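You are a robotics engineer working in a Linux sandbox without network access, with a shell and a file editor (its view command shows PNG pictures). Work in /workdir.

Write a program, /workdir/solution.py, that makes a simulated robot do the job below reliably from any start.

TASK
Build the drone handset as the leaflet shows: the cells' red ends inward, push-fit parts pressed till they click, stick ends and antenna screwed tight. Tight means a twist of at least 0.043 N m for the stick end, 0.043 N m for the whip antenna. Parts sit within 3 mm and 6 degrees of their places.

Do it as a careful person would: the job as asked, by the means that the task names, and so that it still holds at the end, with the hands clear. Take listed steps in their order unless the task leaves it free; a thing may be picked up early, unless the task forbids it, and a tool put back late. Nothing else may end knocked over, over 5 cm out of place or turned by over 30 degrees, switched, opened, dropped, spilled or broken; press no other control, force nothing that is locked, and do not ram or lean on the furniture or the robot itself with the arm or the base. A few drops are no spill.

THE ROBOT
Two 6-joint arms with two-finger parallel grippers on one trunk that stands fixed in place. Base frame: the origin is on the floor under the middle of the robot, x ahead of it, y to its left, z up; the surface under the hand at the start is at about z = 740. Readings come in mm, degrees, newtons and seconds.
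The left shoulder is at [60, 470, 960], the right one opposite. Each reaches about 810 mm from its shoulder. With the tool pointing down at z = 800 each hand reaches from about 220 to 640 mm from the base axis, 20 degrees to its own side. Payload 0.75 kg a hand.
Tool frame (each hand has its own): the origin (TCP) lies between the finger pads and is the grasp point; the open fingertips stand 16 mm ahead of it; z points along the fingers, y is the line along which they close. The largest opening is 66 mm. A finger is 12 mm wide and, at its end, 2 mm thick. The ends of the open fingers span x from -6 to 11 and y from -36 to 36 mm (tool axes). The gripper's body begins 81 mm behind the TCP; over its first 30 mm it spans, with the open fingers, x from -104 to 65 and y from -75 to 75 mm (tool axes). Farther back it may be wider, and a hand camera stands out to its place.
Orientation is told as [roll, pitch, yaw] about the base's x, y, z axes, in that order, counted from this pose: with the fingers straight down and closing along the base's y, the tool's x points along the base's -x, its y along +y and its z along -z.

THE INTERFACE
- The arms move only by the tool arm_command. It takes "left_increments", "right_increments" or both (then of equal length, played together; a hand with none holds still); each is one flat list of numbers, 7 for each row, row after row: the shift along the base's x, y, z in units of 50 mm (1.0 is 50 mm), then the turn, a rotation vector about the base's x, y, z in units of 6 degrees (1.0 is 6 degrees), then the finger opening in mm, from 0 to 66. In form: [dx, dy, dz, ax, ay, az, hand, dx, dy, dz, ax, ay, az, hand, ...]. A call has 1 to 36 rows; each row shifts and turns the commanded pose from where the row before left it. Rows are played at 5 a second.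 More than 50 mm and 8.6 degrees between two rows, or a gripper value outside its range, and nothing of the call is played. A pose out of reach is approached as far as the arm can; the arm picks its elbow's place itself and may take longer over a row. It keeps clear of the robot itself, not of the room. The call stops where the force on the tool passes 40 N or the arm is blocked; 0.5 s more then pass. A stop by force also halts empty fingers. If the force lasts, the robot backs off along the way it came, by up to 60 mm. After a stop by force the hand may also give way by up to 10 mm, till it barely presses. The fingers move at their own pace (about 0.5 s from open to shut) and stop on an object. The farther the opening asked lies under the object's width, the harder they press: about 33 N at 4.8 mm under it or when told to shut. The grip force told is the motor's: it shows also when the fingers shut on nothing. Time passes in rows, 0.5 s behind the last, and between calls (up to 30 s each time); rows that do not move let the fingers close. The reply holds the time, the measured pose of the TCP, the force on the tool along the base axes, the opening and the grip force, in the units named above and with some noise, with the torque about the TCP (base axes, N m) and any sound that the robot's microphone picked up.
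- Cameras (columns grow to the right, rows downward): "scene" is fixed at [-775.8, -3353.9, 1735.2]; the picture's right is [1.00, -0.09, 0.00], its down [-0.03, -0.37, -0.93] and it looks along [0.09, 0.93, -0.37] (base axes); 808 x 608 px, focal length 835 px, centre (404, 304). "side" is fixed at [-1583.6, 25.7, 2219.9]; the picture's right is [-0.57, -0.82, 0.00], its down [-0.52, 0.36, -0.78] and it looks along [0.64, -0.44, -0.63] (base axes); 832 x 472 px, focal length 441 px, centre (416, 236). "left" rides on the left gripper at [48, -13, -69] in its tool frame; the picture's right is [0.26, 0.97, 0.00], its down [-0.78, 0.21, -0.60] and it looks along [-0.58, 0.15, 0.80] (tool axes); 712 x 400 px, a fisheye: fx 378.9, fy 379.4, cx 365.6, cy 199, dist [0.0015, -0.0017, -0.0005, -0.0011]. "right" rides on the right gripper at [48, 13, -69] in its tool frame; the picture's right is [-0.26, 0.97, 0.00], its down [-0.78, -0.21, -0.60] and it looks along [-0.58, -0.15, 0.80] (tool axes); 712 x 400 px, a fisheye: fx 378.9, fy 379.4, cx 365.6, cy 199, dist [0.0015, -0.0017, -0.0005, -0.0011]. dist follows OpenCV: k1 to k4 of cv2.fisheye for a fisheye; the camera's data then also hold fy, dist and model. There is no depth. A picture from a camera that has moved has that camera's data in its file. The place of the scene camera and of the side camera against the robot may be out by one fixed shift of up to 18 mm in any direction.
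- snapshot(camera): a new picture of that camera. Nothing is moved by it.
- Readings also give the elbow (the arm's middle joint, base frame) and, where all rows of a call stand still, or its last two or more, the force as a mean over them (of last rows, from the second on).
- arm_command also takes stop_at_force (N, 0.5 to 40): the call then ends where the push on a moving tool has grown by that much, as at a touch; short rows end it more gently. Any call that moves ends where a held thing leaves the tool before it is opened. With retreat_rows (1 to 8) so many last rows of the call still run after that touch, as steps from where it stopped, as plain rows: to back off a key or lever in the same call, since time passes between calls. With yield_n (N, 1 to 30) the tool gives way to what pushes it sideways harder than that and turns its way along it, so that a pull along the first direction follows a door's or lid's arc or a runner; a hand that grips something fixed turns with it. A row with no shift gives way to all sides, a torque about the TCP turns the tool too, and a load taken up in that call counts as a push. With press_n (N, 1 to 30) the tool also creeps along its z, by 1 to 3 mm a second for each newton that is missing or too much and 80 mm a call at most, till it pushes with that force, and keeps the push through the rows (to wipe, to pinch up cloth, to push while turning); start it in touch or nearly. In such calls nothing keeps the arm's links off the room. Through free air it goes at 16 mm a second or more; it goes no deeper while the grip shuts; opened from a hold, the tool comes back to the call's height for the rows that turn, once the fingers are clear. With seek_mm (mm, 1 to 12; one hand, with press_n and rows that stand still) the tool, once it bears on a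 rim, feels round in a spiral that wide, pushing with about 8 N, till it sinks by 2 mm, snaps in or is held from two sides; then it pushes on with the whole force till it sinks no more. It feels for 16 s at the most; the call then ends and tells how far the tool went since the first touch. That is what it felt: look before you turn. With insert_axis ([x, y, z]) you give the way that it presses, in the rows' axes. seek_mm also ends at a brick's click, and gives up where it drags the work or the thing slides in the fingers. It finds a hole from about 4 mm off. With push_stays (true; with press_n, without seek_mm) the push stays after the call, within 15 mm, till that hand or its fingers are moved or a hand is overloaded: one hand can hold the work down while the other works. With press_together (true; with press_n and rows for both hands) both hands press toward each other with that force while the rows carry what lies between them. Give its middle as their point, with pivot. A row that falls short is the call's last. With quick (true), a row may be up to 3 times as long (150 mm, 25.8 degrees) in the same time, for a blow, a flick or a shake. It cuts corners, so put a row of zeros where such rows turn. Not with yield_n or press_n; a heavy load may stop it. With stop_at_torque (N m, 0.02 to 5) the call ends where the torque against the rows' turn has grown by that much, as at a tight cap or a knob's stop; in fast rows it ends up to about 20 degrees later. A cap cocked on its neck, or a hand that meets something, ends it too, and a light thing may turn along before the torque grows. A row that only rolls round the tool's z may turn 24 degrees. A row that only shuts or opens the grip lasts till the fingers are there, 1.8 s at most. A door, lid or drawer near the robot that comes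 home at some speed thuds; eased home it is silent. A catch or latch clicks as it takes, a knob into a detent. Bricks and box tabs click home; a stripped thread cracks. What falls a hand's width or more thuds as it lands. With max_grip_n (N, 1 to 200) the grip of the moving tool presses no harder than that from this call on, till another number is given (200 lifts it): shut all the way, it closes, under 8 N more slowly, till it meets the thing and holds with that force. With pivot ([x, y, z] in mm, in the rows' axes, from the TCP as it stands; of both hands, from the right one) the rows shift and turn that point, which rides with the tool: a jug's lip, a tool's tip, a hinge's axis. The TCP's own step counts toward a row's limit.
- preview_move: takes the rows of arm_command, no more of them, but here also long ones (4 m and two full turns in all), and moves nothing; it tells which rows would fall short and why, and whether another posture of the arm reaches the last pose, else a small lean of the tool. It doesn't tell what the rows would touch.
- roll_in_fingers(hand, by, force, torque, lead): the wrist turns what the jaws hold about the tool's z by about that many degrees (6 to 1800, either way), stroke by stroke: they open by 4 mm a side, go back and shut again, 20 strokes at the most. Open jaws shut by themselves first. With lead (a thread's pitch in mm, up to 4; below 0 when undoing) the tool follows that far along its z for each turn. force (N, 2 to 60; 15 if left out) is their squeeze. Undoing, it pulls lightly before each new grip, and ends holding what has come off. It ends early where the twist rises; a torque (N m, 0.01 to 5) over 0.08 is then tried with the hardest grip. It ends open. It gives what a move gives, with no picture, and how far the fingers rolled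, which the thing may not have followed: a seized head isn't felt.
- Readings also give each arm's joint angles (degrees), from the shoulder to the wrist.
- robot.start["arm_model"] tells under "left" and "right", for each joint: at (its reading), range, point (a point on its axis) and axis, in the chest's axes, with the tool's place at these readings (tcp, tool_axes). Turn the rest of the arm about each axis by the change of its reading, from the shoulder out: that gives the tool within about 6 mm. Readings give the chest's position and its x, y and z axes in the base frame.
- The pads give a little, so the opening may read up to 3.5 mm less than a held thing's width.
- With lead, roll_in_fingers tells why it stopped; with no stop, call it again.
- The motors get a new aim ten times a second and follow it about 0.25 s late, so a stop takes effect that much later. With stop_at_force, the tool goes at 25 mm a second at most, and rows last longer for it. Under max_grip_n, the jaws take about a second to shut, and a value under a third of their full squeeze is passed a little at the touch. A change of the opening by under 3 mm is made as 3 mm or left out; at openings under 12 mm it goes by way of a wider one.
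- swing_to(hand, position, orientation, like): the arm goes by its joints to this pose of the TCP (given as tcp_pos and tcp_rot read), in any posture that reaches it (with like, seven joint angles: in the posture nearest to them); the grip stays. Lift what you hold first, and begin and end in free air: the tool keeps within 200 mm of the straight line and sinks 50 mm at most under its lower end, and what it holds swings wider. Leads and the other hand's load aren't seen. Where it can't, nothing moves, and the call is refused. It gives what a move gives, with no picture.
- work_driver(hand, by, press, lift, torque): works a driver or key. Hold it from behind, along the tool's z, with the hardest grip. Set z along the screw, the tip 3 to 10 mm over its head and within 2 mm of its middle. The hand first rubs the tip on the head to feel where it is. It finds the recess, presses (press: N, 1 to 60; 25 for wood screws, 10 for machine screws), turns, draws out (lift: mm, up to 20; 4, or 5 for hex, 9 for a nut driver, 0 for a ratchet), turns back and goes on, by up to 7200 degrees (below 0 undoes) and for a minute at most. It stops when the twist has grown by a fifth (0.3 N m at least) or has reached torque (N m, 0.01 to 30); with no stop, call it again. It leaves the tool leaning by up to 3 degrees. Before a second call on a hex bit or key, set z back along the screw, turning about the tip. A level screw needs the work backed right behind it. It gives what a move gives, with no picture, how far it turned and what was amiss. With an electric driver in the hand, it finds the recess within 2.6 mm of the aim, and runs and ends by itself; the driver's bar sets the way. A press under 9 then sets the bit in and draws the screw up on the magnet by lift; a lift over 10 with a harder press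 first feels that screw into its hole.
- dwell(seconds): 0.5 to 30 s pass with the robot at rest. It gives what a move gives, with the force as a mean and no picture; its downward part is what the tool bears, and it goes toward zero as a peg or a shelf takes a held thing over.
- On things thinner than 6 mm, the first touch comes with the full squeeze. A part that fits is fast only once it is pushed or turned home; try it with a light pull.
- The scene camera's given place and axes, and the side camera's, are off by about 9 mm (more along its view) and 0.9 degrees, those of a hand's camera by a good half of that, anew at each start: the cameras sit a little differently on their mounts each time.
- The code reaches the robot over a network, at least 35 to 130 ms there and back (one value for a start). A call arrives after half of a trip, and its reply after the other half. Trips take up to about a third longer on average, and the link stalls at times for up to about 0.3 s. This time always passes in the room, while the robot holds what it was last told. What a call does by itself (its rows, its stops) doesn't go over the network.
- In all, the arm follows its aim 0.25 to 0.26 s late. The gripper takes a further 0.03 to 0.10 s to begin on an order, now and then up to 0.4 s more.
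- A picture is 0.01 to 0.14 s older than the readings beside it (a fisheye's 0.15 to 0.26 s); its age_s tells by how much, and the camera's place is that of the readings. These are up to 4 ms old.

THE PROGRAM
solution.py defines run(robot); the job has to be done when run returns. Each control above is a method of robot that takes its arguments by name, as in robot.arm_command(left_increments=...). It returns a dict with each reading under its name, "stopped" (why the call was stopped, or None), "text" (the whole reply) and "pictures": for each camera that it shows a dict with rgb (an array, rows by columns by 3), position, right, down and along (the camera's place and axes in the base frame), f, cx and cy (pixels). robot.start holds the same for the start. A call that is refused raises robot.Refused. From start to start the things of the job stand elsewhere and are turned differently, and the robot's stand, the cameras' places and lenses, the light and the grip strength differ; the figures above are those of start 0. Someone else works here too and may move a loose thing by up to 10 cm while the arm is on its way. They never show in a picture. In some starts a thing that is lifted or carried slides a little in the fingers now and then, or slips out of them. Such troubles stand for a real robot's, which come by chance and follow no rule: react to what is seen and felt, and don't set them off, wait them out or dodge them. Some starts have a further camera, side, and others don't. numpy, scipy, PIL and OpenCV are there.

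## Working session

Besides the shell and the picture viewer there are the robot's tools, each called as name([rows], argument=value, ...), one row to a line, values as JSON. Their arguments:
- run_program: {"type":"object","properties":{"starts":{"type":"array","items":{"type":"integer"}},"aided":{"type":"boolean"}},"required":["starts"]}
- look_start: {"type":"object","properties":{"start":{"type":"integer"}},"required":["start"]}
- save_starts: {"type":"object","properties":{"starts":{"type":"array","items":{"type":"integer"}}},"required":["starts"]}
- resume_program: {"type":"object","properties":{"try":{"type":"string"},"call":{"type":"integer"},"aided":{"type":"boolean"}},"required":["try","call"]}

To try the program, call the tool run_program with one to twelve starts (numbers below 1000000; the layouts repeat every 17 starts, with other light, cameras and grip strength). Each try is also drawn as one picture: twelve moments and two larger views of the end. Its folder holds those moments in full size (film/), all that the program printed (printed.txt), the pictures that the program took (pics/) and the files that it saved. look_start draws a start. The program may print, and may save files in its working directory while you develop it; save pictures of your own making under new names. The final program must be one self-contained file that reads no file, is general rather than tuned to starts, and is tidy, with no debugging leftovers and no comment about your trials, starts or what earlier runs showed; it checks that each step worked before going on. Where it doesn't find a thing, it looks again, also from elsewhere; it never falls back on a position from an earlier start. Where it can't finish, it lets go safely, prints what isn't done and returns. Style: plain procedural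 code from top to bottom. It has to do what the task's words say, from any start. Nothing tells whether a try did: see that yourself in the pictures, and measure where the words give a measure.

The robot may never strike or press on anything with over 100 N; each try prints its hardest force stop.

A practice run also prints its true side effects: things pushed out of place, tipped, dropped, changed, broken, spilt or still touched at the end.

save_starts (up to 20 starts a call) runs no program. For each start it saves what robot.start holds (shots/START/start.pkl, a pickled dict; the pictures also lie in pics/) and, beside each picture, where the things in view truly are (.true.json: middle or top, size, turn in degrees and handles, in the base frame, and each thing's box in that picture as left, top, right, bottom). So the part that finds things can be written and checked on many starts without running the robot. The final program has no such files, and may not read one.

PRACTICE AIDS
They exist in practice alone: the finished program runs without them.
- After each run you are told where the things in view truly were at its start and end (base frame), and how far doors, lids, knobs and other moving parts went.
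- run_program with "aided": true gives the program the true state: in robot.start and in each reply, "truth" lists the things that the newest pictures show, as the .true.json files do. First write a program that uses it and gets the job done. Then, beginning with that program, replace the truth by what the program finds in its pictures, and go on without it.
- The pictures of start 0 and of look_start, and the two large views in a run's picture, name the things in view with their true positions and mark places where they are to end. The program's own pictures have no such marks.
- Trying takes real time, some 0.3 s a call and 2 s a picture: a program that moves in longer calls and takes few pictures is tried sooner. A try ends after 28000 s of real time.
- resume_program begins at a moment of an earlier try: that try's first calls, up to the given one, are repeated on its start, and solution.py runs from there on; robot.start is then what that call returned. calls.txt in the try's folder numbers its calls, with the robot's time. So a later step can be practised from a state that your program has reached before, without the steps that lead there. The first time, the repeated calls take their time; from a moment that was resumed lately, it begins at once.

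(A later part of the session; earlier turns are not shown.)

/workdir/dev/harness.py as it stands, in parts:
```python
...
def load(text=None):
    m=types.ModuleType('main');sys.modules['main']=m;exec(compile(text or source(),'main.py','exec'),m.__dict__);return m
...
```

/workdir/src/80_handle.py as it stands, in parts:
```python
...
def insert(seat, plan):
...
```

resume_program(try="025_start7", call=150, aided=true)

```text
start 7: the program ran to its end; ended at 722 s after 400 calls; force stops 1, the hardest at 40 N; side effects: none; picture: runs/026_start7/film.png
truly, at the start (base frame, mm): main board middle [394.0, 436.0, 746.0], turned -144.0 degrees; round speaker middle [273.0, -37.0, 745.0], turned 30.0 degrees; round cell middle [320.0, 149.0, 749.0], turned -119.0 degrees; stick gimbal middle [317.0, 53.0, 763.0], turned -159.0 degrees; round cell middle [403.0, -203.0, 749.0], turned -37.0 degrees; stick gimbal middle [346.0, 259.0, 763.0], turned 135.0 degrees; radio module middle [325.0, -197.0, 747.0], turned 167.0 degrees; cooling fan middle [363.0, -24.0, 744.0], turned -95.0 degrees; display middle [435.0, -285.0, 750.0], turned 35.0 degrees; stick end middle [655.0, 151.0, 746.0], turned -162.0 degrees; trim knob middle [745.0, -260.0, 747.0], turned 111.0 degrees; stick end middle [622.0, -61.0, 746.0], turned 104.0 degrees; trim knob middle [324.0, -46.0, 747.0], turned 142.0 degrees; toggle switch middle [316.0, -290.0, 747.0], turned -22.0 degrees; toggle switch middle [551.0, -131.0, 749.0], turned 137.0 degrees; toggle switch middle [543.0, -161.0, 749.0], turned -180.0 degrees
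truly, at the end (base frame, mm): main board middle [427.0, 161.0, 752.0], turned -89.0 degrees; round speaker middle [273.0, -37.0, 745.0], turned 30.0 degrees; round cell middle [320.0, 149.0, 749.0], turned -119.0 degrees; stick gimbal middle [317.0, 53.0, 763.0], turned -159.0 degrees; round cell middle [403.0, -203.0, 749.0], turned -37.0 degrees; stick gimbal middle [331.0, 312.0, 763.0], turned 150.0 degrees; radio module middle [325.0, -197.0, 747.0], turned 167.0 degrees; cooling fan middle [363.0, -24.0, 744.0], turned -95.0 degrees; display middle [414.0, 296.0, 750.0], turned -119.0 degrees; stick end middle [655.0, 151.0, 746.0], turned -162.0 degrees; stick end middle [622.0, -61.0, 746.0], turned 104.0 degrees; trim knob middle [324.0, -46.0, 747.0], turned 142.0 degrees; toggle switch middle [316.0, -290.0, 747.0], turned -22.0 degrees; toggle switch middle [551.0, -131.0, 749.0], turned 137.0 degrees; toggle switch middle [543.0, -161.0, 749.0], turned -180.0 degrees; toggle switch middle [652.0, -235.0, 747.0], turned 153.0 degrees
Trying again: the display is not where it was
Trying again: the display did not go in
Trying again: the display did not go in
Trying again: the display did not go in
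Trying again: the handset was not recognised
Trying again: the handset was not recognised
Trying again: the handset was not recognised
Trying again: the handset was not recognised
Trying again: the handset was not recognised
Trying again: the handset was not recognised
END Trouble('the display could not be fitted')
calls 550 sim 721.6 real 712 fitted 1
```

```bash
cd /workdir && W=150 ./tr 026 150 250 | sed -e 's/ t [0-9.]*//' -e "s/'insert_axis.*]}//"
```

```text
[150] # SEAT 1 display real 0
[151] l 12 [290.9,446.3,982.0] [-3.1,-2.6,-1.0] F [6.3,-1.7,1.3] g 55.8 0.1 
[152] r 13 [428.0,-278.8,803.3] [-1.2,-14.3,-54.8] F [-5.88,-4.46,1.86] g 66.0 0.1 
[153] # close display 0.78 0.78 [-0.6 0.2 -0. 1.2 0.8 0.8]
[154] r 5 [434.7,-283.7,774.8] [-1.1,-14.3,-54.6] F [-0.78,-0.19,2.98] g 51.9 0.0 
[155] r 2 [435.0,-285.8,773.9] [-1.3,-14.3,-54.9] F [-4.0,-1.6,3.2] g 51.9 0.0 
[156] r 3 [436.9,-287.3,761.8] [-1.0,-14.5,-55.2] F [-2.3,-1.0,3.8] g 51.9 0.2 
[157] r 3 [437.2,-287.4,761.7] [-0.9,-14.5,-55.6] F [-4.1,-2.02,3.6] g 36.9 30.0 
[157] # gripped [-0.2 -0. 0. 0.7 0.5 0. ] [-0.2 -0. 0.4 0.5 0.7 0.2] 36.9 38.0
[158] r 6 [436.6,-287.3,791.1] [-1.0,-14.3,-55.5] F [1.13,0.61,-5.59] g 36.9 29.9 
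[159] # hand display 0.55 [-0.2 -1.3 0.4 -1.5 -0.2 -0. ]
[160] r 18 [428.3,2.6,776.1] [1.0,-13.2,49.6] F [-0.8,-1.02,2.46] g 36.9 29.8 
[161] r 2 [427.0,0.6,765.2] [0.8,-12.2,49.7] F [-8.4,-10.5,3.3] g 36.9 29.9 
[162] r 4 {'press_n': 1.5, [428.6,2.2,762.2] [0.8,-12.6,49.7] F [-6.82,-9.2,3.69] g 36.9 30.1 
[162] # placed [ 0.2 0.2 -0.1 -1.2 1.6 0.2]
[163] r 2 [428.7,2.4,762.2] [0.8,-12.7,49.7] F [1.95,2.65,0.25] g 51.0 0.1 
[164] r 4 [421.5,-6.2,783.7] [0.8,-11.5,49.7] F [8.9,11.6,-5.1] g 51.0 0.1 
[165] r 16 [291.7,-447.6,971.3] [1.2,0.8,0.4] F [5.7,1.0,1.8] g 51.0 0.2 
[166] l 19 [422.9,-0.4,806.4] [-3.0,3.1,47.9] F [-3.94,5.07,0.53] g 65.7 0.0 
[167] # close display 0.05 0.0 [ 0. -0. -8.4 -2.3 -12.3 0. ]
[167] # TROUBLE the display is not where it was
[168] l 12 [343.1,14.9,871.0] [-6.1,4.6,-27.5] F [9.79,-13.66,-1.94] g 65.7 0.1 
[170] l 8 [386.9,42.7,883.3] [-7.1,11.1,-69.2] F [-12.48,14.95,-1.42] g 65.7 0.2 
[172] l 8 [422.5,78.8,867.4] [-0.9,2.1,-107.6] F [10.79,-12.59,-1.17] g 65.7 0.1 
[174] l 11 [495.6,22.7,805.3] [-2.1,-32.8,-42.5] F [1.34,-1.44,3.18] g 65.7 0.0 
[175] # close display 0.66 0.66 [-0.2 0.1 0.6 1.3 -1.1 -0. ]
[176] l 4 [507.1,15.3,777.8] [-1.8,-32.8,-41.6] F [-9.11,9.32,3.13] g 39.6 0.1 
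[177] l 2 [508.2,14.8,778.0] [-1.7,-32.9,-41.4] F [-9.0,10.3,3.6] g 39.6 0.2 
[178] l 3 [511.3,10.6,768.1] [-2.1,-33.0,-41.2] F [-10.2,9.0,3.7] g 39.6 0.0 
[179] l 3 [512.1,10.0,768.2] [-2.1,-33.1,-41.2] F [-10.39,9.54,3.54] g 24.9 30.2 
[179] # gripped [ 0. 0.1 -0.4 1.5 -1. -1.2] [ 0. 0. -0.4 0.5 -0.9 -0.7] 24.9 26.1
[180] l 6 [513.0,9.2,795.1] [-2.0,-33.0,-41.4] F [8.91,-9.21,-5.26] g 24.9 29.9 
[181] # hand display 0.44 [-0.5 -1.1 0.2 0. 0.1 1.4]
[182] l 18 [414.1,290.0,773.5] [-2.9,-26.3,34.2] F [0.43,-1.17,2.57] g 24.9 31.0 
[183] l 2 [413.7,289.2,764.0] [-3.0,-26.1,33.8] F [1.2,-1.4,4.8] g 24.9 29.5 
[184] l 4 {'press_n': 1.5, [413.7,289.4,761.2] [-2.9,-26.1,33.7] F [-0.02,-0.95,3.73] g 24.9 30.0 
[184] # placed [ 0.1 0. -0.2 0.9 1.7 2.4]
[185] l 2 [414.0,289.4,761.0] [-3.1,-26.0,33.8] F [-0.19,-0.9,2.98] g 39.0 0.0 
[186] l 4 [402.0,281.4,788.3] [-3.6,-26.0,34.6] F [5.2,-3.1,-6.1] g 39.0 0.0 
[187] l 20 [428.4,288.5,801.3] [-0.2,-4.0,-57.9] F [-8.04,2.68,1.78] g 66.0 0.0 
[188] # close display 0.79 0.79 [ 0.1 0.1 -0.7 3.7 2.4 0.9]
[189] l 5 [424.0,286.8,771.3] [-0.3,-3.7,-58.4] F [0.22,0.87,2.9] g 51.9 0.1 
[190] l 2 [426.4,285.6,771.1] [-0.6,-3.3,-58.3] F [-8.0,4.7,2.8] g 51.9 0.0 
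[191] l 4 [426.4,286.8,759.3] [0.1,-3.7,-57.8] F [1.6,0.6,3.8] g 51.9 0.1 
[192] l 2 [426.6,285.0,758.3] [-0.3,-3.1,-57.7] F [-7.0,4.2,2.8] g 51.9 0.0 
[193] l 2 [427.7,284.0,761.0] [-0.5,-2.7,-57.7] F [-4.2,3.2,-0.2] g 51.9 0.0 
[194] l 3 [427.9,283.9,761.2] [-0.5,-2.7,-57.7] F [-5.23,3.8,0.14] g 36.9 29.9 
[194] # gripped [ 0.4 1.2 -0.3 -1.2 0.3 -0.5] [ 0.4 1.2 -0.3 -1.4 0.5 -0.7] 36.9 38
[195] l 5 [427.5,283.7,790.5] [-0.7,-2.6,-57.8] F [0.56,-0.76,-5.39] g 36.9 30.0 
[196] # hand display 0.55 [-0.7 -1.4 -0. 0.7 -0. -0.5]
[196] CHECKPOINT held1
[197] l 12 [421.3,150.9,793.8] [-5.1,2.0,0.1] F [-5.47,5.42,2.27] g 36.9 30.2 
[198] l 4 [423.5,149.2,785.6] [-5.3,1.7,0.7] F [-7.63,7.56,3.1] g 36.9 30.4 
[199] # work display 0.84 0.44 [-0.1 0. 0.8 0.2 1.2 0.5] [-0.6 -0.2 0.3 0.2 -0.4 0.2]
[199] # hover [-0.7 -0.2 -0.3 -1.6 -1. -0.3]
[199] # enter [-0.7 -0.2 -0.3 -1.6 -1. 10. ] 6.7 3.3 0
[200] l 2 [424.6,148.2,785.4] [-5.5,1.4,0.7] F [-7.6,7.5,7.5] g 36.9 30.2 
[200] # enter [-0.5 -0.4 -0.2 -1.1 -0. 9.6] 6.3 7.5 0
[201] l 2 [425.1,147.3,784.2] [-5.6,1.2,0.7] F [-3.0,4.7,9.3] g 36.9 29.5 
[201] # enter [-0.3 -0.5 -0.3 -0.1 0.5 8.4] 5.1 9.3 0
[202] l 2 [425.2,147.1,784.1] [-5.7,1.2,0.7] F [-4.7,6.1,11.5] g 36.9 30.3 
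[202] # enter [-0.3 -0.7 -0.3 0.2 0.6 8.3] 5.0 11.5 0
[203] l 2 [425.3,146.9,784.1] [-5.7,1.2,0.7] F [-5.2,7.1,10.9] g 36.9 30.6 
[203] # enter [-0.3 -0.7 -0.3 0.4 0.7 8.3] 5.0 10.9 0
[204] l 2 [425.9,145.9,784.0] [-5.7,1.2,0.7] F [-6.5,8.2,14.1] g 36.9 29.7 
[204] # enter [-0.3 -0.6 -0.2 1.4 1.3 8.2] 4.9 14.1 0
[205] l 2 [427.5,145.2,784.3] [-5.7,1.1,0.7] F [-9.1,8.7,12.6] g 36.9 30.1 
[205] # enter [-0.2 -0.6 -0.2 2.1 2.9 8.4] 5.1 12.6 0
[206] l 2 [427.5,145.0,784.6] [-5.9,0.9,0.8] F [7.2,-4.0,5.3] g 36.9 30.3 
[206] # enter [ 0. -0.9 -0.2 2.4 2.9 8.7] 5.4 5.3 0
[207] l 2 [425.4,146.4,784.4] [-5.8,1.0,0.9] F [9.7,-4.4,2.0] g 36.9 29.5 
[207] # enter [-0.1 -0.8 -0.1 1. 0.8 8.5] 5.2 2.0 0
[208] l 2 [425.3,146.7,784.4] [-5.9,0.8,0.9] F [7.5,-5.6,4.6] g 36.9 29.9 
[208] # enter [ 0.1 -0.9 -0.1 0.7 0.8 8.5] 5.2 4.6 0
[209] l 2 [425.0,146.9,784.5] [-6.1,0.6,0.9] F [8.4,-6.8,5.7] g 36.9 29.9 
[209] # enter [ 0.3 -1.1 -0.1 0.6 0.5 8.5] 5.2 5.7 0
[210] l 2 [425.0,147.1,784.5] [-6.3,0.4,0.9] F [6.4,-4.2,9.6] g 36.9 30.2 
[210] # enter [ 0.5 -1.3 -0.1 0.6 0.5 8.4] 5.1 9.6 0
[211] l 2 [425.1,147.3,784.3] [-6.5,0.3,0.9] F [4.0,-1.9,14.5] g 36.9 30.4 
[211] # enter [ 0.6 -1.5 -0.1 0.5 0.6 8.2] 4.9 14.5 0
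[212] l 2 [425.3,147.9,784.3] [-6.9,-0.1,0.9] F [4.4,-2.1,15.8] g 36.9 30.3 
[212] # enter [ 0.9 -2. -0.2 0.2 0.8 8. ] 4.7 15.8 0
[213] l 2 [425.3,147.8,784.2] [-6.9,-0.1,0.9] F [3.6,-0.5,17.7] g 36.9 30.5 
[213] # enter [ 0.9 -2. -0.2 0.3 0.8 7.9] 4.6 17.7 0
[214] l 2 [425.2,147.8,784.2] [-6.9,-0.2,0.9] F [1.3,2.6,19.2] g 36.9 30.4 
[214] # enter [ 1. -2. -0.2 0.3 0.7 7.9] 4.6 19.2 0
[215] l 2 [425.3,147.8,784.1] [-6.9,-0.2,0.9] F [-5.5,7.0,19.5] g 36.9 29.9 
[215] # enter [ 1. -2. -0.2 0.3 0.8 7.8] 4.5 19.5 0
[216] l 2 [425.8,147.5,783.7] [-6.8,-0.1,0.9] F [-7.2,7.4,22.1] g 36.9 30.4 
[216] # enter [ 0.9 -1.9 -0.2 0.5 1.3 7.5] 4.2 22.1 0
[217] l 2 [425.7,147.3,783.9] [-7.0,-0.4,1.0] F [4.8,-1.1,17.5] g 36.9 29.7 
[217] # enter [ 1.2 -2.1 -0.1 0.9 1.3 7.6] 4.3 17.5 0
[218] l 2 [425.6,147.5,783.9] [-7.2,-0.6,1.0] F [4.8,-0.7,18.9] g 36.9 29.7 
[218] # enter [ 1.4 -2.3 -0.1 0.8 1.2 7.5] 4.2 18.9 0
[219] l 2 [425.6,147.6,784.0] [-7.4,-0.8,1.1] F [4.6,-1.2,21.0] g 36.9 30.0 
[219] # enter [ 1.6 -2.5 -0.1 0.8 1.2 7.5] 4.2 21.0 0
[220] l 2 [425.8,147.7,783.6] [-7.5,-1.0,1.1] F [5.1,-0.9,22.0] g 36.9 29.2 
[220] # enter [ 1.8 -2.6 -0.1 0.8 1.5 7.1] 3.8 22.0 0
[221] l 2 [425.8,147.8,783.6] [-7.6,-1.3,1.2] F [7.0,-1.6,23.2] g 36.9 30.1 
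[221] # enter [ 2.1 -2.7 -0. 0.8 1.6 7. ] 3.7 23.2 0
[222] l 2 [425.7,148.0,783.5] [-7.9,-1.6,1.2] F [7.2,-3.2,24.4] g 36.9 30.2 
[222] # enter [ 2.4 -3.1 -0. 0.8 1.5 6.9] 3.6 24.4 0
[223] l 2 [425.7,148.2,783.5] [-7.9,-1.6,1.3] F [-2.3,5.6,26.3] g 36.9 29.8 
[223] # enter [ 2.4 -3.1 0.1 0.6 1.5 6.9] 3.6 26.3 0
[224] l 2 [425.7,148.2,783.5] [-7.7,-1.4,1.2] F [-5.6,8.7,25.7] g 36.9 29.4 
[224] # enter [ 2.2 -2.8 -0. 0.5 1.5 6.9] 3.6 25.7 0
[225] l 2 [425.8,148.1,783.4] [-7.7,-1.3,1.3] F [-5.3,9.3,26.0] g 36.9 30.0 
[225] # enter [ 2.1 -2.8 0.1 0.6 1.5 6.8] 3.5 26.0 0
[226] l 2 [425.7,148.1,783.6] [-7.8,-1.6,1.3] F [8.0,-2.4,21.9] g 36.9 29.9 
[226] # enter [ 2.4 -3. 0.1 0.7 1.5 7. ] 3.7 21.9 0
[227] l 2 [425.5,148.4,783.5] [-8.1,-1.9,1.4] F [9.2,-2.6,23.0] g 36.9 29.9 
[227] # enter [ 2.7 -3.3 0.1 0.6 1.4 6.8] 3.5 23.0 0
[228] l 2 [425.4,148.6,783.5] [-8.2,-2.0,1.4] F [10.0,-2.6,22.3] g 36.9 29.8 
[228] # enter [ 2.8 -3.4 0.1 0.4 1.3 6.7] 3.4 22.3 0
[229] l 2 [425.5,148.8,783.5] [-8.2,-2.2,1.5] F [10.4,-3.3,22.7] g 36.9 29.9 
[229] # enter [ 3. -3.4 0.2 0.3 1.5 6.7] 3.4 22.7 0
[230] l 2 [425.4,149.0,783.5] [-8.3,-2.3,1.5] F [11.4,-3.3,21.5] g 36.9 29.4 
[230] # enter [ 3.1 -3.5 0.2 0.1 1.4 6.7] 3.4 21.5 0
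[231] l 2 [425.3,149.1,783.5] [-8.4,-2.3,1.5] F [12.4,-3.2,22.1] g 36.9 30.1 
[231] # enter [ 3.1 -3.6 0.2 0.1 1.2 6.7] 3.4 22.1 0
[232] l 2 [425.2,149.2,783.4] [-8.4,-2.5,1.5] F [12.2,-3.5,23.4] g 36.9 30.1 
[232] # enter [ 3.3 -3.6 0.2 0. 1.2 6.6] 3.3 23.4 0
[233] l 2 [425.1,149.3,783.4] [-8.5,-2.5,1.6] F [12.5,-2.2,24.3] g 36.9 30.6 
[233] # enter [ 3.3 -3.7 0.2 -0. 1.1 6.5] 3.2 24.3 0
[234] l 2 [424.8,149.4,783.4] [-8.6,-2.7,1.6] F [12.5,-3.3,24.8] g 36.9 30.2 
[234] # enter [ 3.4 -3.8 0.2 -0.1 0.8 6.5] 3.2 24.8 0
[235] l 2 [424.9,149.6,783.4] [-8.8,-3.0,1.7] F [12.1,-3.0,28.2] g 36.9 30.1 
[235] # enter [ 3.7 -4. 0.3 -0.1 1. 6.4] 3.1 28.2 0
[236] l 2 [424.8,149.6,783.4] [-8.8,-3.0,1.8] F [4.1,4.8,29.9] g 36.9 30.2 
[236] # enter [ 3.7 -4. 0.4 -0.1 0.9 6.4] 3.1 29.9 0
[237] l 2 [424.8,149.6,783.4] [-8.8,-3.0,1.8] F [3.9,4.6,31.2] g 36.9 30.0 
[237] # enter [ 3.7 -4. 0.4 -0.1 0.9 6.4] 3.1 31.2 0
[238] l 2 [424.8,149.6,783.4] [-8.8,-3.0,1.8] F [0.2,8.5,30.4] g 36.9 30.0 
[238] # enter [ 3.7 -4. 0.4 -0.1 0.9 6.4] 3.1 30.4 0
[239] l 2 [424.7,149.6,783.4] [-8.8,-3.0,1.8] F [-2.9,11.2,31.1] g 36.9 29.9 
[239] # enter [ 3.7 -4. 0.4 -0.1 0.8 6.4] 3.1 31.1 0
[240] l 2 [424.7,149.5,783.4] [-8.8,-3.1,1.9] F [12.8,-2.1,27.9] g 36.9 29.6 
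[240] # enter [ 3.9 -4. 0.5 0. 0.9 6.4] 3.1 27.9 0
[241] l 2 [424.7,149.5,783.3] [-8.9,-3.2,1.9] F [13.0,-1.3,30.1] g 36.9 29.9 
[241] # enter [ 4. -4.2 0.5 0.1 0.9 6.3] 3.0 30.1 0
[242] # work display 0.6 0.43 [-0. -0.1 0.1 1.4 -0.2 -1.1] [-5.2 -0.3 0.2 0. -0.6 0.7]
[243] l 2 [424.8,149.6,783.0] [-9.1,-3.5,2.0] F [12.3,0.0,33.6] g 36.9 29.7 
[243] # enter [-0.9 -4.6 0.4 -1.2 0.6 7.6] 4.3 33.6 0
[244] l 2 [424.9,149.8,781.6] [-9.3,-3.8,2.1] F [7.6,3.3,38.0] g 36.9 29.9 
[244] # enter [-0.6 -4.8 0.4 -1.2 0.7 6.1] 2.8 38.0 0
[245] l 2 [424.9,149.7,781.2] [-9.3,-3.8,2.2] F [7.8,5.5,38.0] g 36.9 30.2 
[245] # enter [-0.6 -4.8 0.5 -1.1 0.7 5.7] 2.4 38.0 0
[246] l 2 [425.1,150.6,782.6] [-9.4,-3.8,2.3] F [-2.7,2.1,4.7] g 36.9 29.6 stopped in row 2 (left hand): the force on the tool passed its limi
[246] # TROUBLE the display did not go in
[247] l 6 [427.8,148.1,817.2] [-9.8,-4.2,1.8] F [-0.53,-0.14,-5.18] g 36.9 29.7 
[248] l 9 [420.8,340.5,778.3] [-3.3,-7.2,-12.7] F [1.75,-0.84,2.8] g 36.9 29.7 
[249] l 2 [419.1,342.8,768.3] [-2.7,-7.1,-13.4] F [2.4,-0.2,2.8] g 36.9 30.0 
[250] l 4 {'press_n': 1.5, [418.5,343.2,765.0] [-2.7,-7.1,-13.3] F [1.53,-0.26,2.99] g 36.9 29.5 
[250] # placed [ 0.7 -0.3 -0.4 -0.5 2.6 3.6]
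```

```bash
cd /workdir && ls runs/026_start7/dbg | tr '\n' ' '; ./tr 026 250 | grep -E "# (work|hover|TROUBLE|hand|placed)" | cut -c1-140
```

```text
0153_close.jpg 0159_hand.jpg 0167_close.jpg 0175_close.jpg 0181_hand.jpg 0188_close.jpg 0196_hand.jpg 0199_work.jpg 0242_work.jpg 0260_close.jpg 0267_hand.jpg 0270_work.jpg 0272_work.jpg 0283_work.jpg 0292_work.jpg 0301_work.jpg 0310_work.jpg 0329_close.jpg 0334_hand.jpg 0337_work.jpg 0367_work.jpg 0378_work.jpg 0387_work.jpg 0396_work.jpg 0413_close.jpg 0419_hand.jpg 0422_work.jpg 0436_close.jpg 0441_hand.jpg 0444_work.jpg 0458_close.jpg 0466_hand.jpg 0469_work.jpg 0483_close.jpg 0490_hand.jpg 0493_work.jpg 0507_close.jpg 0512_hand.jpg 0515_work.jpg 0529_close.jpg 0535_hand.jpg 0538_work.jpg [250] # placed [ 0.7 -0.3 -0.4 -0.5 2.6 3.6]
[267] # hand display 0.21 [-0.1 -5.1 -0.3 0.5 -0.2 -1.4]
[270] # work display 0.18 0.44 [ 0.1 0.1 0. -1. -0.1 1. ] [-3.8 -0.3 0.2 -0.1 -1.1 1. ]
[270] # hover [ 0.2 0. -0.3 -1.8 0.7 -1.3]
[272] # work display 0.19 0.45 [-0.1 0. 0. -0.1 0.1 -0.3] [-3.9 -0.3 0.3 -0.1 -1. 1. ]
[283] # work display 0.2 0.44 [-0. -0. 0. 0.2 0. 0.3] [-4. -0.3 0.2 -0.1 -1.1 1. ]
[292] # work display 0.2 0.45 [ 0.1 0. 0. -0. 0. 0.2] [-4.1 -0.3 0.2 -0.1 -1.1 1. ]
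[301] # work display 0.19 0.46 [ 0.1 -0. -0. 0.1 0.1 0.2] [-4.2 -0.3 0.2 -0.1 -1.1 1. ]
[310] # work display 0.2 0.45 [-0.1 0. -0. -0.1 -0.4 -0.4] [-4.2 -0.3 0.3 -0.1 -1.1 1. ]
[315] # TROUBLE the display did not go in
[319] # placed [ 0.5 -0. 0.1 -0.2 3. -1.7]
[334] # hand display 0.62 [ 0.4 0.4 0.5 1.5 -0.1 -1.5]
[337] # work display 0.78 0.46 [ 0.1 -0. -0. 0. 0.2 0.2] [ 0.4 0.2 0.2 -0.1 -0.5 -2.1]
[337] # hover [ 0.6 -0. 0.2 0.5 0.1 -2.4]
[367] # work display 0.81 0.44 [-0. -0.1 -0. 0.1 0.1 -0.6] [-0.8 -0. 0.1 0.1 -0.4 -0.3]
[378] # work display 0.84 0.44 [ 0. 0. 0. 0.2 -0.1 -0.2] [-4.5 -0.2 0. 0. -0.9 0.6]
[387] # work display 0.85 0.44 [-0. 0. 0. -0. 0.1 -0.1] [-1. -0.2 -0. 0.1 -0.2 0.2]
[396] # work display 0.83 0.44 [-0. -0.1 0. 0.6 0.1 -0.3] [-4.5 -1.1 -0.5 0. -1.1 1.6]
[399] # TROUBLE the display did not go in
[403] # placed [ 0.9 0.1 -0.4 -1.6 7.2 0.7]
[419] # hand display 0.66 [ 0.1 0.7 0.1 0.7 -0.2 -2.4]
[422] # work display 0.75 0.26 [-1.2 0.8 0.4 -9.3 -7.7 -1.2] [-1. 0.1 0. -0.1 -0.9 -1. ]
[422] # TROUBLE the handset was not recognised
[426] # placed [ 0. 0.2 -0.1 -0.1 -0.5 1.8]
[441] # hand display 0.66 [ 0.1 1.6 -1. 0.5 -0.1 -2.2]
[444] # work display 0.29 0.24 [-1.7 -0.1 0.5 -8.9 -7.9 0.3] [ 5.4 -0.2 -0.7 0.1 0.8 -0.5]
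[444] # TROUBLE the handset was not recognised
[448] # placed [ 0.2 0.1 -0.3 -2.2 -0.4 6.1]
[466] # hand display 0.66 [-0.3 1.3 -0.3 2. -0.1 -2.3]
[469] # work display 0.81 0.12 [-0.8 0. -0.4 -7.2 6.4 -0.8] [-1.8 0.2 -0. -0.2 -1.5 -1.4]
[469] # TROUBLE the handset was not recognised
[473] # placed [-0.3 0. -0.2 -1.4 -1.4 2.5]
[490] # hand display 0.66 [ 0.2 1.5 0.4 1.8 -0.3 -2.2]
[493] # work display 0.8 0.11 [-0.1 1.2 0.4 -6.9 2.3 -0.9] [-2. 0.1 0. -0. -1.7 -1.5]
[493] # TROUBLE the handset was not recognised
[497] # placed [-0.2 -0.1 -0.3 0.6 -0.3 4.8]
[512] # hand display 0.66 [ 0.1 1.3 0. 1.8 -0.2 -2.1]
[515] # work display 0.76 0.23 [-1.8 -0.3 0.3 -8.9 -7.8 0.2] [-1.6 0.1 0. -0.1 -1.4 -1.3]
[515] # TROUBLE the handset was not recognised
[519] # placed [ 0.3 0. 0. -0.8 1.5 5.1]
[535] # hand display 0.66 [-0.2 1.1 -0.3 1.1 -0.1 -2.1]
[538] # work display 0.57 0.24 [-1.6 -0.3 0.3 -8.9 -8. 0.4] [-3.7 0.1 -0. 0. -0.1 -0. ]
[538] # TROUBLE the handset was not recognised
[542] # placed [ 0.1 0. -0.1 0.2 -0.2 5.6]
```

View /workdir/runs/026_start7/dbg/0199_work.jpg

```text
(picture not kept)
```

View /workdir/runs/025_start7/dbg/0148_work.jpg

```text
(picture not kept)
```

```bash
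cd /workdir && python3 - <<'E'
import sys;sys.path.insert(0,'dev')
from harness import *
m=load()
for n in (148,167,169,171,173,199,242,270):
    try: d=pickle.load(open(f'runs/026_start7/views/{n:04d}.pkl','rb'))
    except: d=pickle.load(open(f'runs/025_start7/views/{n:04d}.pkl','rb'))
    print(n,[t for t in d['truth'] if 'board' in str(t.get('name'))])
E
```

```text
148 [{'name': 'main board', 'centre': [437.0, 153.0, 752.0], 'size': [44.0, 76.0, 12.0], 'yaw': -90.0, 'tilt': 0, 'foot_top_z': [746.0, 758.0]}]
167 [{'name': 'main board', 'centre': [437.0, 152.0, 759.0], 'size': [44.0, 76.0, 12.0], 'yaw': -90.0, 'tilt': 0, 'foot_top_z': [753.0, 765.0]}]
169 [{'name': 'main board', 'centre': [437.0, 152.0, 759.0], 'size': [44.0, 76.0, 12.0], 'yaw': -90.0, 'tilt': 0, 'foot_top_z': [753.0, 765.0]}]
171 [{'name': 'main board', 'centre': [437.0, 152.0, 759.0], 'size': [44.0, 76.0, 12.0], 'yaw': -90.0, 'tilt': 0, 'foot_top_z': [753.0, 765.0]}]
173 [{'name': 'main board', 'centre': [437.0, 152.0, 759.0], 'size': [44.0, 76.0, 12.0], 'yaw': -90.0, 'tilt': 0, 'foot_top_z': [753.0, 765.0]}]
199 [{'name': 'main board', 'centre': [438.0, 151.0, 761.0], 'size': [44.0, 76.0, 12.0], 'yaw': -90.0, 'tilt': 6, 'foot_top_z': [751.0, 770.0]}]
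242 [{'name': 'main board', 'centre': [438.0, 150.0, 759.0], 'size': [44.0, 76.0, 12.0], 'yaw': -92.0, 'tilt': 11, 'foot_top_z': [747.0, 770.0]}]
270 [{'name': 'main board', 'centre': [437.0, 150.0, 756.0], 'size': [44.0, 76.0, 12.0], 'yaw': -95.0, 'tilt': 6, 'foot_top_z': [746.0, 765.0]}]
```

```bash
cd /workdir && python3 - <<'E'
import sys;sys.path.insert(0,'dev')
from harness import *
m=load()
for n in (153,167):
    d=pickle.load(open(f'runs/025_start7/views/{n:04d}.pkl','rb'))
    print(n,[t for t in d['truth'] if 'board' in str(t.get('name'))])
E
sed -n 140,153p runs/025_start7/calls.txt | cut -c1-150; echo; sed -n 140,153p runs/026_start7/calls.txt | cut -c1-150; ls runs/026_start7
```

```text
153 [{'name': 'main board', 'centre': [437.0, 153.0, 752.0], 'size': [44.0, 76.0, 12.0], 'yaw': -90.0, 'tilt': 0, 'foot_top_z': [746.0, 757.0]}, {'name': 'knob peg board', 'centre': [495.0, -192.0, 748.0], 'size': [230.0, 44.0, 17.0], 'yaw': -90.0, 'tilt': 0, 'foot_top_z': [740.0, 757.0]}]
167 [{'name': 'main board', 'centre': [437.0, 153.0, 752.0], 'size': [44.0, 76.0, 12.0], 'yaw': -90.0, 'tilt': 0, 'foot_top_z': [746.0, 757.0]}]
140 222.5 s arm_command
141 223.4 s arm_command
142 224.4 s arm_command
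143 225.4 s arm_command
144 226.3 s arm_command
145 227.3 s arm_command
146 228.2 s arm_command
147 230.4 s arm_command
148 230.5 s snapshot
149 231.9 s arm_command
150 233.3 s arm_command
151 237.1 s arm_command
152 240.3 s arm_command
153 240.3 s snapshot

140 222.4 s arm_command
141 223.3 s arm_command
142 224.3 s arm_command
143 225.3 s arm_command
144 226.2 s arm_command
145 227.2 s arm_command
146 228.2 s arm_command
147 230.3 s arm_command
148 230.4 s snapshot
149 231.8 s arm_command
150 233.2 s arm_command
151 237.7 s arm_command
152 240.9 s arm_command
153 240.9 s snapshot
calls.txt
cp_held1.pkl
dbg
film
film.png
pics
printed.txt
solution.py
trace.txt
views
```

```bash
cd /workdir && cat dev/resp.py dev/stiff.py; sed -n 1,57p dev/mech.py | cut -c1-200; ls runs; find runs -name "*.pkl" -not -path "*/views/*" | head -40
```

```text
import sys;sys.path.insert(0,'/workdir/dev')
from harness import *
m=load();globals().update({k:v for k,v in vars(m).items() if not k.startswith('__')})
L=pickle.load(open(glob.glob('runs/021*/log.pkl')[0],'rb'));h='left'
def jac(q):
    p=forward(h,q);return np.array([np.r_[(forward(h,q+.01*d)[:3,3]-p[:3,3]),untwist(forward(h,q+.01*d)@inv(p))[:3]]/.01 for d in np.eye(6)]).T
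J=np.array([jac(l[0]) for l in L]);F0,S,F1=(np.array([l[k] for l in L]) for k in (1,2,4));DQ=np.array([l[3]-l[0] for l in L])
A=np.array([np.linalg.solve(j,np.r_[s,0,0,0]) for j,s in zip(J,S)])
# which linear map takes force to lead?  d(lead)=A-DQ
for name,Jv in (('tcp',J[:,:3,:3]),('wrist',np.array([jac(l[0])[:3,:3]-np.cross(jac(l[0])[3:,:3].T,199.8*forward(h,l[0])[:3,2]).T*np.pi/180 for l in L]))):
    T=-np.einsum('nij,ni->nj',Jv,F1-F0)*180/np.pi/1000
    for j in range(3):
        c=np.linalg.lstsq((A-DQ)[:,:3],T[:,j],rcond=None)[0];print(name,j,c,'res',(T[:,j]-(A-DQ)[:,:3]@c).std().round(2),'of',T[:,j].std().round(2))
pickle.dump((J,F0,S,F1,DQ,A),open('/tmp/resp.pkl','wb'))
import sys;sys.path.insert(0,'/workdir/dev')
from base import *
from scipy.optimize import least_squares
for s in (3,5,0,8):
  log,W=pickle.load(open(f'dev/kin{s}.pkl','rb'));st=pickle.load(open(f'shots/{s}/start.pkl','rb'))
  for h in SG:
    L=[l for l in log if l['kind']=='move' and l['h']==h]
    R=R0.copy();p=np.array(st[h+'_tcp_pos']);C=[]
    for l in L:
        for r in l['rows']: R=Rv(r[3:6]*6)@R;p=p+r[:3]*50
        C.append(T(R,p))
    keep=[k for k,l in enumerate(L) if 'cmd' in l];L=[L[k] for k in keep];C=[C[k] for k in keep]
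    q=np.array([qof(l['r'],h) for l in L]);J=np.array([jac(h,x) for x in q])
    tau=np.array([j.T@np.r_[l['r'].get(h+'_mean force',l['r'][h+'_ft_force']),l['r'][h+'_moment']] for j,l in zip(J,L)])
    d=np.diff(q,axis=0,prepend=q[:1]);sg=np.sign(d);big=np.abs(d)>.3
    Z=np.array([fk(h,x)[:3,2] for x in q]);g3=np.einsum('ni,nij->nj',np.cross(Z,[0,0,-1.]),J[:,3:])
    s1,s2=np.sin(np.radians(q[:,1]+11.3)),np.sin(np.radians(q[:,1]+q[:,2]))
    def parts(x):
        e=np.array([ik(h,T(c[:3,:3],c[:3,3]+x[:3])) for c in C])-q
        return e-np.c_[0*s1,x[3]*s1+x[4]*s2+x[5]*g3[:,1],x[6]*s2+x[7]*g3[:,2],x[8]*g3[:,3],x[9]*g3[:,4],0*s1]
    r=least_squares(lambda x:(parts(x)-sg*x[10:16])[big],np.zeros(16),loss='soft_l1',f_scale=.05)
    res=parts(r.x)
    print(s,h[0],'p0',r.x[:3],'sag',r.x[3:10],'db',r.x[10:],'\n    sd',np.array([np.median(np.abs((res-sg*r.x[10:16])[big[:,j],j]))*1.5 for j in range(6)]),'K',-(tau*res).sum(0)/(res*res).sum(0), 'tau sd',np.array([np.std(tau[:,j]-res[:,j]*(tau[:,j]@res[:,j])/(res[:,j]@res[:,j])) for j in range(6)]))
# quick mechanics helpers, executed inside the main module
SEATS={'main board':(0,6,FLOOR,0),'display':(0,-10,FLOOR+8.1,0),'radio module':(0,24.8,FLOOR+8.1,0),'fan':(0,24.8,FLOOR+18.1,0),'speaker':(0,-50,FLOOR,0)}
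def flat(p): return frame((*p[:2,3],world.table),heading(p[:,0])*Z)
def locate(h,kind,pose,turns=(0,),span=10,name=None):
    v=take_view(h);c=camera_pose(v)
    poses=[inv(c)@frame(pose[:3,3],turn(a*Z)@pose[:3,:3]) for a in turns]
    f=search(v,MODELS[kind],poses,span,spread((.7,.7,10),(10,10,1),pose),2,6,(8,4,2.5))
    if name: overlay(m,v,MODELS[kind],f.in_camera,name)
    p=c@f.in_camera;spy.say('locate',kind,round(f.score,2),untwist(inv(pose)@p));return p
def take(h,kind,pose,yaw,tip,width,turns=(0,)):
    def grip(pose): return pose@frame((0,0,tip+15),yaw*Z)@frame(rotation=TOOL_DOWN)@frame(-2*X)
    travel(h,shifted(grip(pose),50*Z),gap=OPEN)
    p=locate(h,kind,pose,turns,name=f'loc{spy.n}.jpg')
    g=grip(p)
    if (g[:3,0]@grip(pose)[:3,0])<0: yaw+=180;g=grip(p)
    move(h,shifted(g,18*Z),gap=width+14);spy.say('settle',settle(h,shifted(g,18*Z),.7))
    move(h,g,speed=10);spy.say('at',untwist(inv(g)@tool_pose(h)))
    move(h,gap=0,pause=4,max_grip_n=200)
    held=inv(tool_pose(h))@p;spy.say('held',untwist(inv(inv(g)@p)@held),arms[h].gap)
    want=inv(g)@p;held=frame((held[0,3],want[1,3],held[2,3]),want[:3,:3])
    move(h,shifted(g,70*Z))
    v=take_view(h);f=fit(v,MODELS[kind],inv(arms[h].mount)@held,spread((1,2,1),(1.5,.4,1),held),(10,6,4,2.5))
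    overlay(m,v,MODELS[kind],f.in_camera,f'held{spy.n}.jpg')
    new=arms[h].mount@f.in_camera;spy.say('inhand',round(f.score,2),untwist(new@inv(held)));return new
def hover(h,kind,held,seat,fitted,height,off=np.eye(4)):
    solids=list(SOLIDS['back shell'])
    for k,s in fitted: solids+=moved(SOLIDS[k],s)
    model=make_model(solids,2)
    for it in range(4):
        goal=world.shell@seat@off@frame(height*Z)@inv(held)
        if it==0: move(h,goal,speed=15)
        settle(h,goal,.25)
        v=take_view(h);c=camera_pose(v)
        part=inv(arms[h].mount)@held;sh=inv(c)@world.shell
        hid=~v.free|silhouette(SOLIDS[kind],part,3)
        fs=fit(v,model,sh,spread((.5,.5,1),(2,2,1)),(10,6,4,2.5),hidden=hid)
        fp=fit(v,MODELS[kind],part,spread((.7,1,.7),(.7,.3,.5),held),(5,3,2.5),others=moved(solids,inv(part)@fs.in_camera))
        world.shell=c@fs.in_camera;held=arms[h].mount@fp.in_camera
        err=untwist(inv(fs.in_camera@seat@off)@fp.in_camera)
        spy.say('hover',round(fs.score,2),round(fp.score,2),'err',err,'dshell',untwist(inv(sh)@fs.in_camera),'dpart',untwist(inv(part)@fp.in_camera))
        im=overlay(m,v,model,fs.in_camera,None,hidden=hid);overlay(m,v,MODELS[kind],fp.in_camera,f'hov{spy.n}.jpg',im=im)
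        if norm(err[3:5])<.35 and abs(err[2])<.6: break
    return held
def report(h,held,seat,tag): spy.say(tag,untwist(inv(world.shell@seat)@tool_pose(h)@held))
def look(h,kind,held,seat,fitted,tag):
    solids=list(SOLIDS['back shell'])
    for k,s in fitted: solids+=moved(SOLIDS[k],s)
    model=make_model(solids,2)
    v=take_view(h);c=camera_pose(v)
    part=inv(arms[h].mount)@held;sh=inv(c)@world.shell
    hid=~v.free|silhouette(SOLIDS[kind],part,3)
    fs=fit(v,model,sh,spread((.5,.5,1),(2,2,1)),(14,10,6,4,2.5),hidden=hid)
    fp=fit(v,MODELS[kind],part,spread((1,2,1),(1,.4,1),held),(8,5,3,2.5),others=moved(solids,inv(part)@fs.in_camera))
    world.shell=c@fs.in_camera;held=arms[h].mount@fp.in_camera
    spy.say(tag,round(fs.score,2),round(fp.score,2),'err',untwist(inv(fs.in_camera@seat)@fp.in_camera).round(1),'dshell',untwist(inv(sh)@fs.in_camera).round(1),'dpart',untwist(inv(part)@fp.in_camera).
    im=overlay(m,v,model,fs.in_camera,None,hidden=hid);overlay(m,v,MODELS[kind],fp.in_camera,f'hov{spy.n}.jpg',im=im)
    return held
002_start1
003_start0
004_start5
005_start5
006_start0
006_start3
006_start5
006_start8
007_start3
007_start5
008_start3
008_start7
009_start3
009_start7
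010_start7
011_start7
012_start0
012_start1
012_start2
012_start3
012_start4
012_start7
013_start7
014_start7
015_start7
016_start7
017_start7
018_start7
019_start7
020_start7
021_start7
022_start7
023_start1
023_start16
023_start2
023_start5
023_start7
023_start8
024_start7
025_start7
026_start7
runs/010_start7/cp_moved.pkl
runs/009_start3/cp_cal.pkl
runs/009_start3/survey.pkl
runs/012_start2/cp_cal.pkl
runs/012_start2/survey.pkl
runs/006_start5/log.pkl
runs/004_start5/log.pkl
runs/012_start7/cp_cal.pkl
runs/012_start7/survey.pkl
runs/023_start7/cp_cal.pkl
runs/023_start7/survey.pkl
runs/022_start7/log.pkl
runs/009_start7/cp_cal.pkl
runs/009_start7/survey.pkl
runs/006_start0/log.pkl
runs/013_start7/cp_moved.pkl
runs/023_start1/cp_cal.pkl
runs/023_start1/survey.pkl
runs/012_start4/cp_cal.pkl
runs/012_start4/survey.pkl
runs/023_start16/cp_cal.pkl
runs/023_start16/survey.pkl
runs/023_start8/cp_cal.pkl
runs/023_start8/survey.pkl
runs/012_start3/cp_cal.pkl
runs/012_start3/survey.pkl
runs/012_start1/cp_cal.pkl
runs/012_start1/survey.pkl
runs/020_start7/log.pkl
runs/006_start3/log.pkl
runs/023_start2/cp_cal.pkl
runs/023_start2/survey.pkl
runs/007_start3/log.pkl
runs/019_start7/log.pkl
runs/005_start5/log.pkl
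runs/026_start7/cp_held1.pkl
runs/014_start7/cp_hover.pkl
runs/006_start8/log.pkl
runs/021_start7/log.pkl
runs/025_start7/cp_held0.pkl
```

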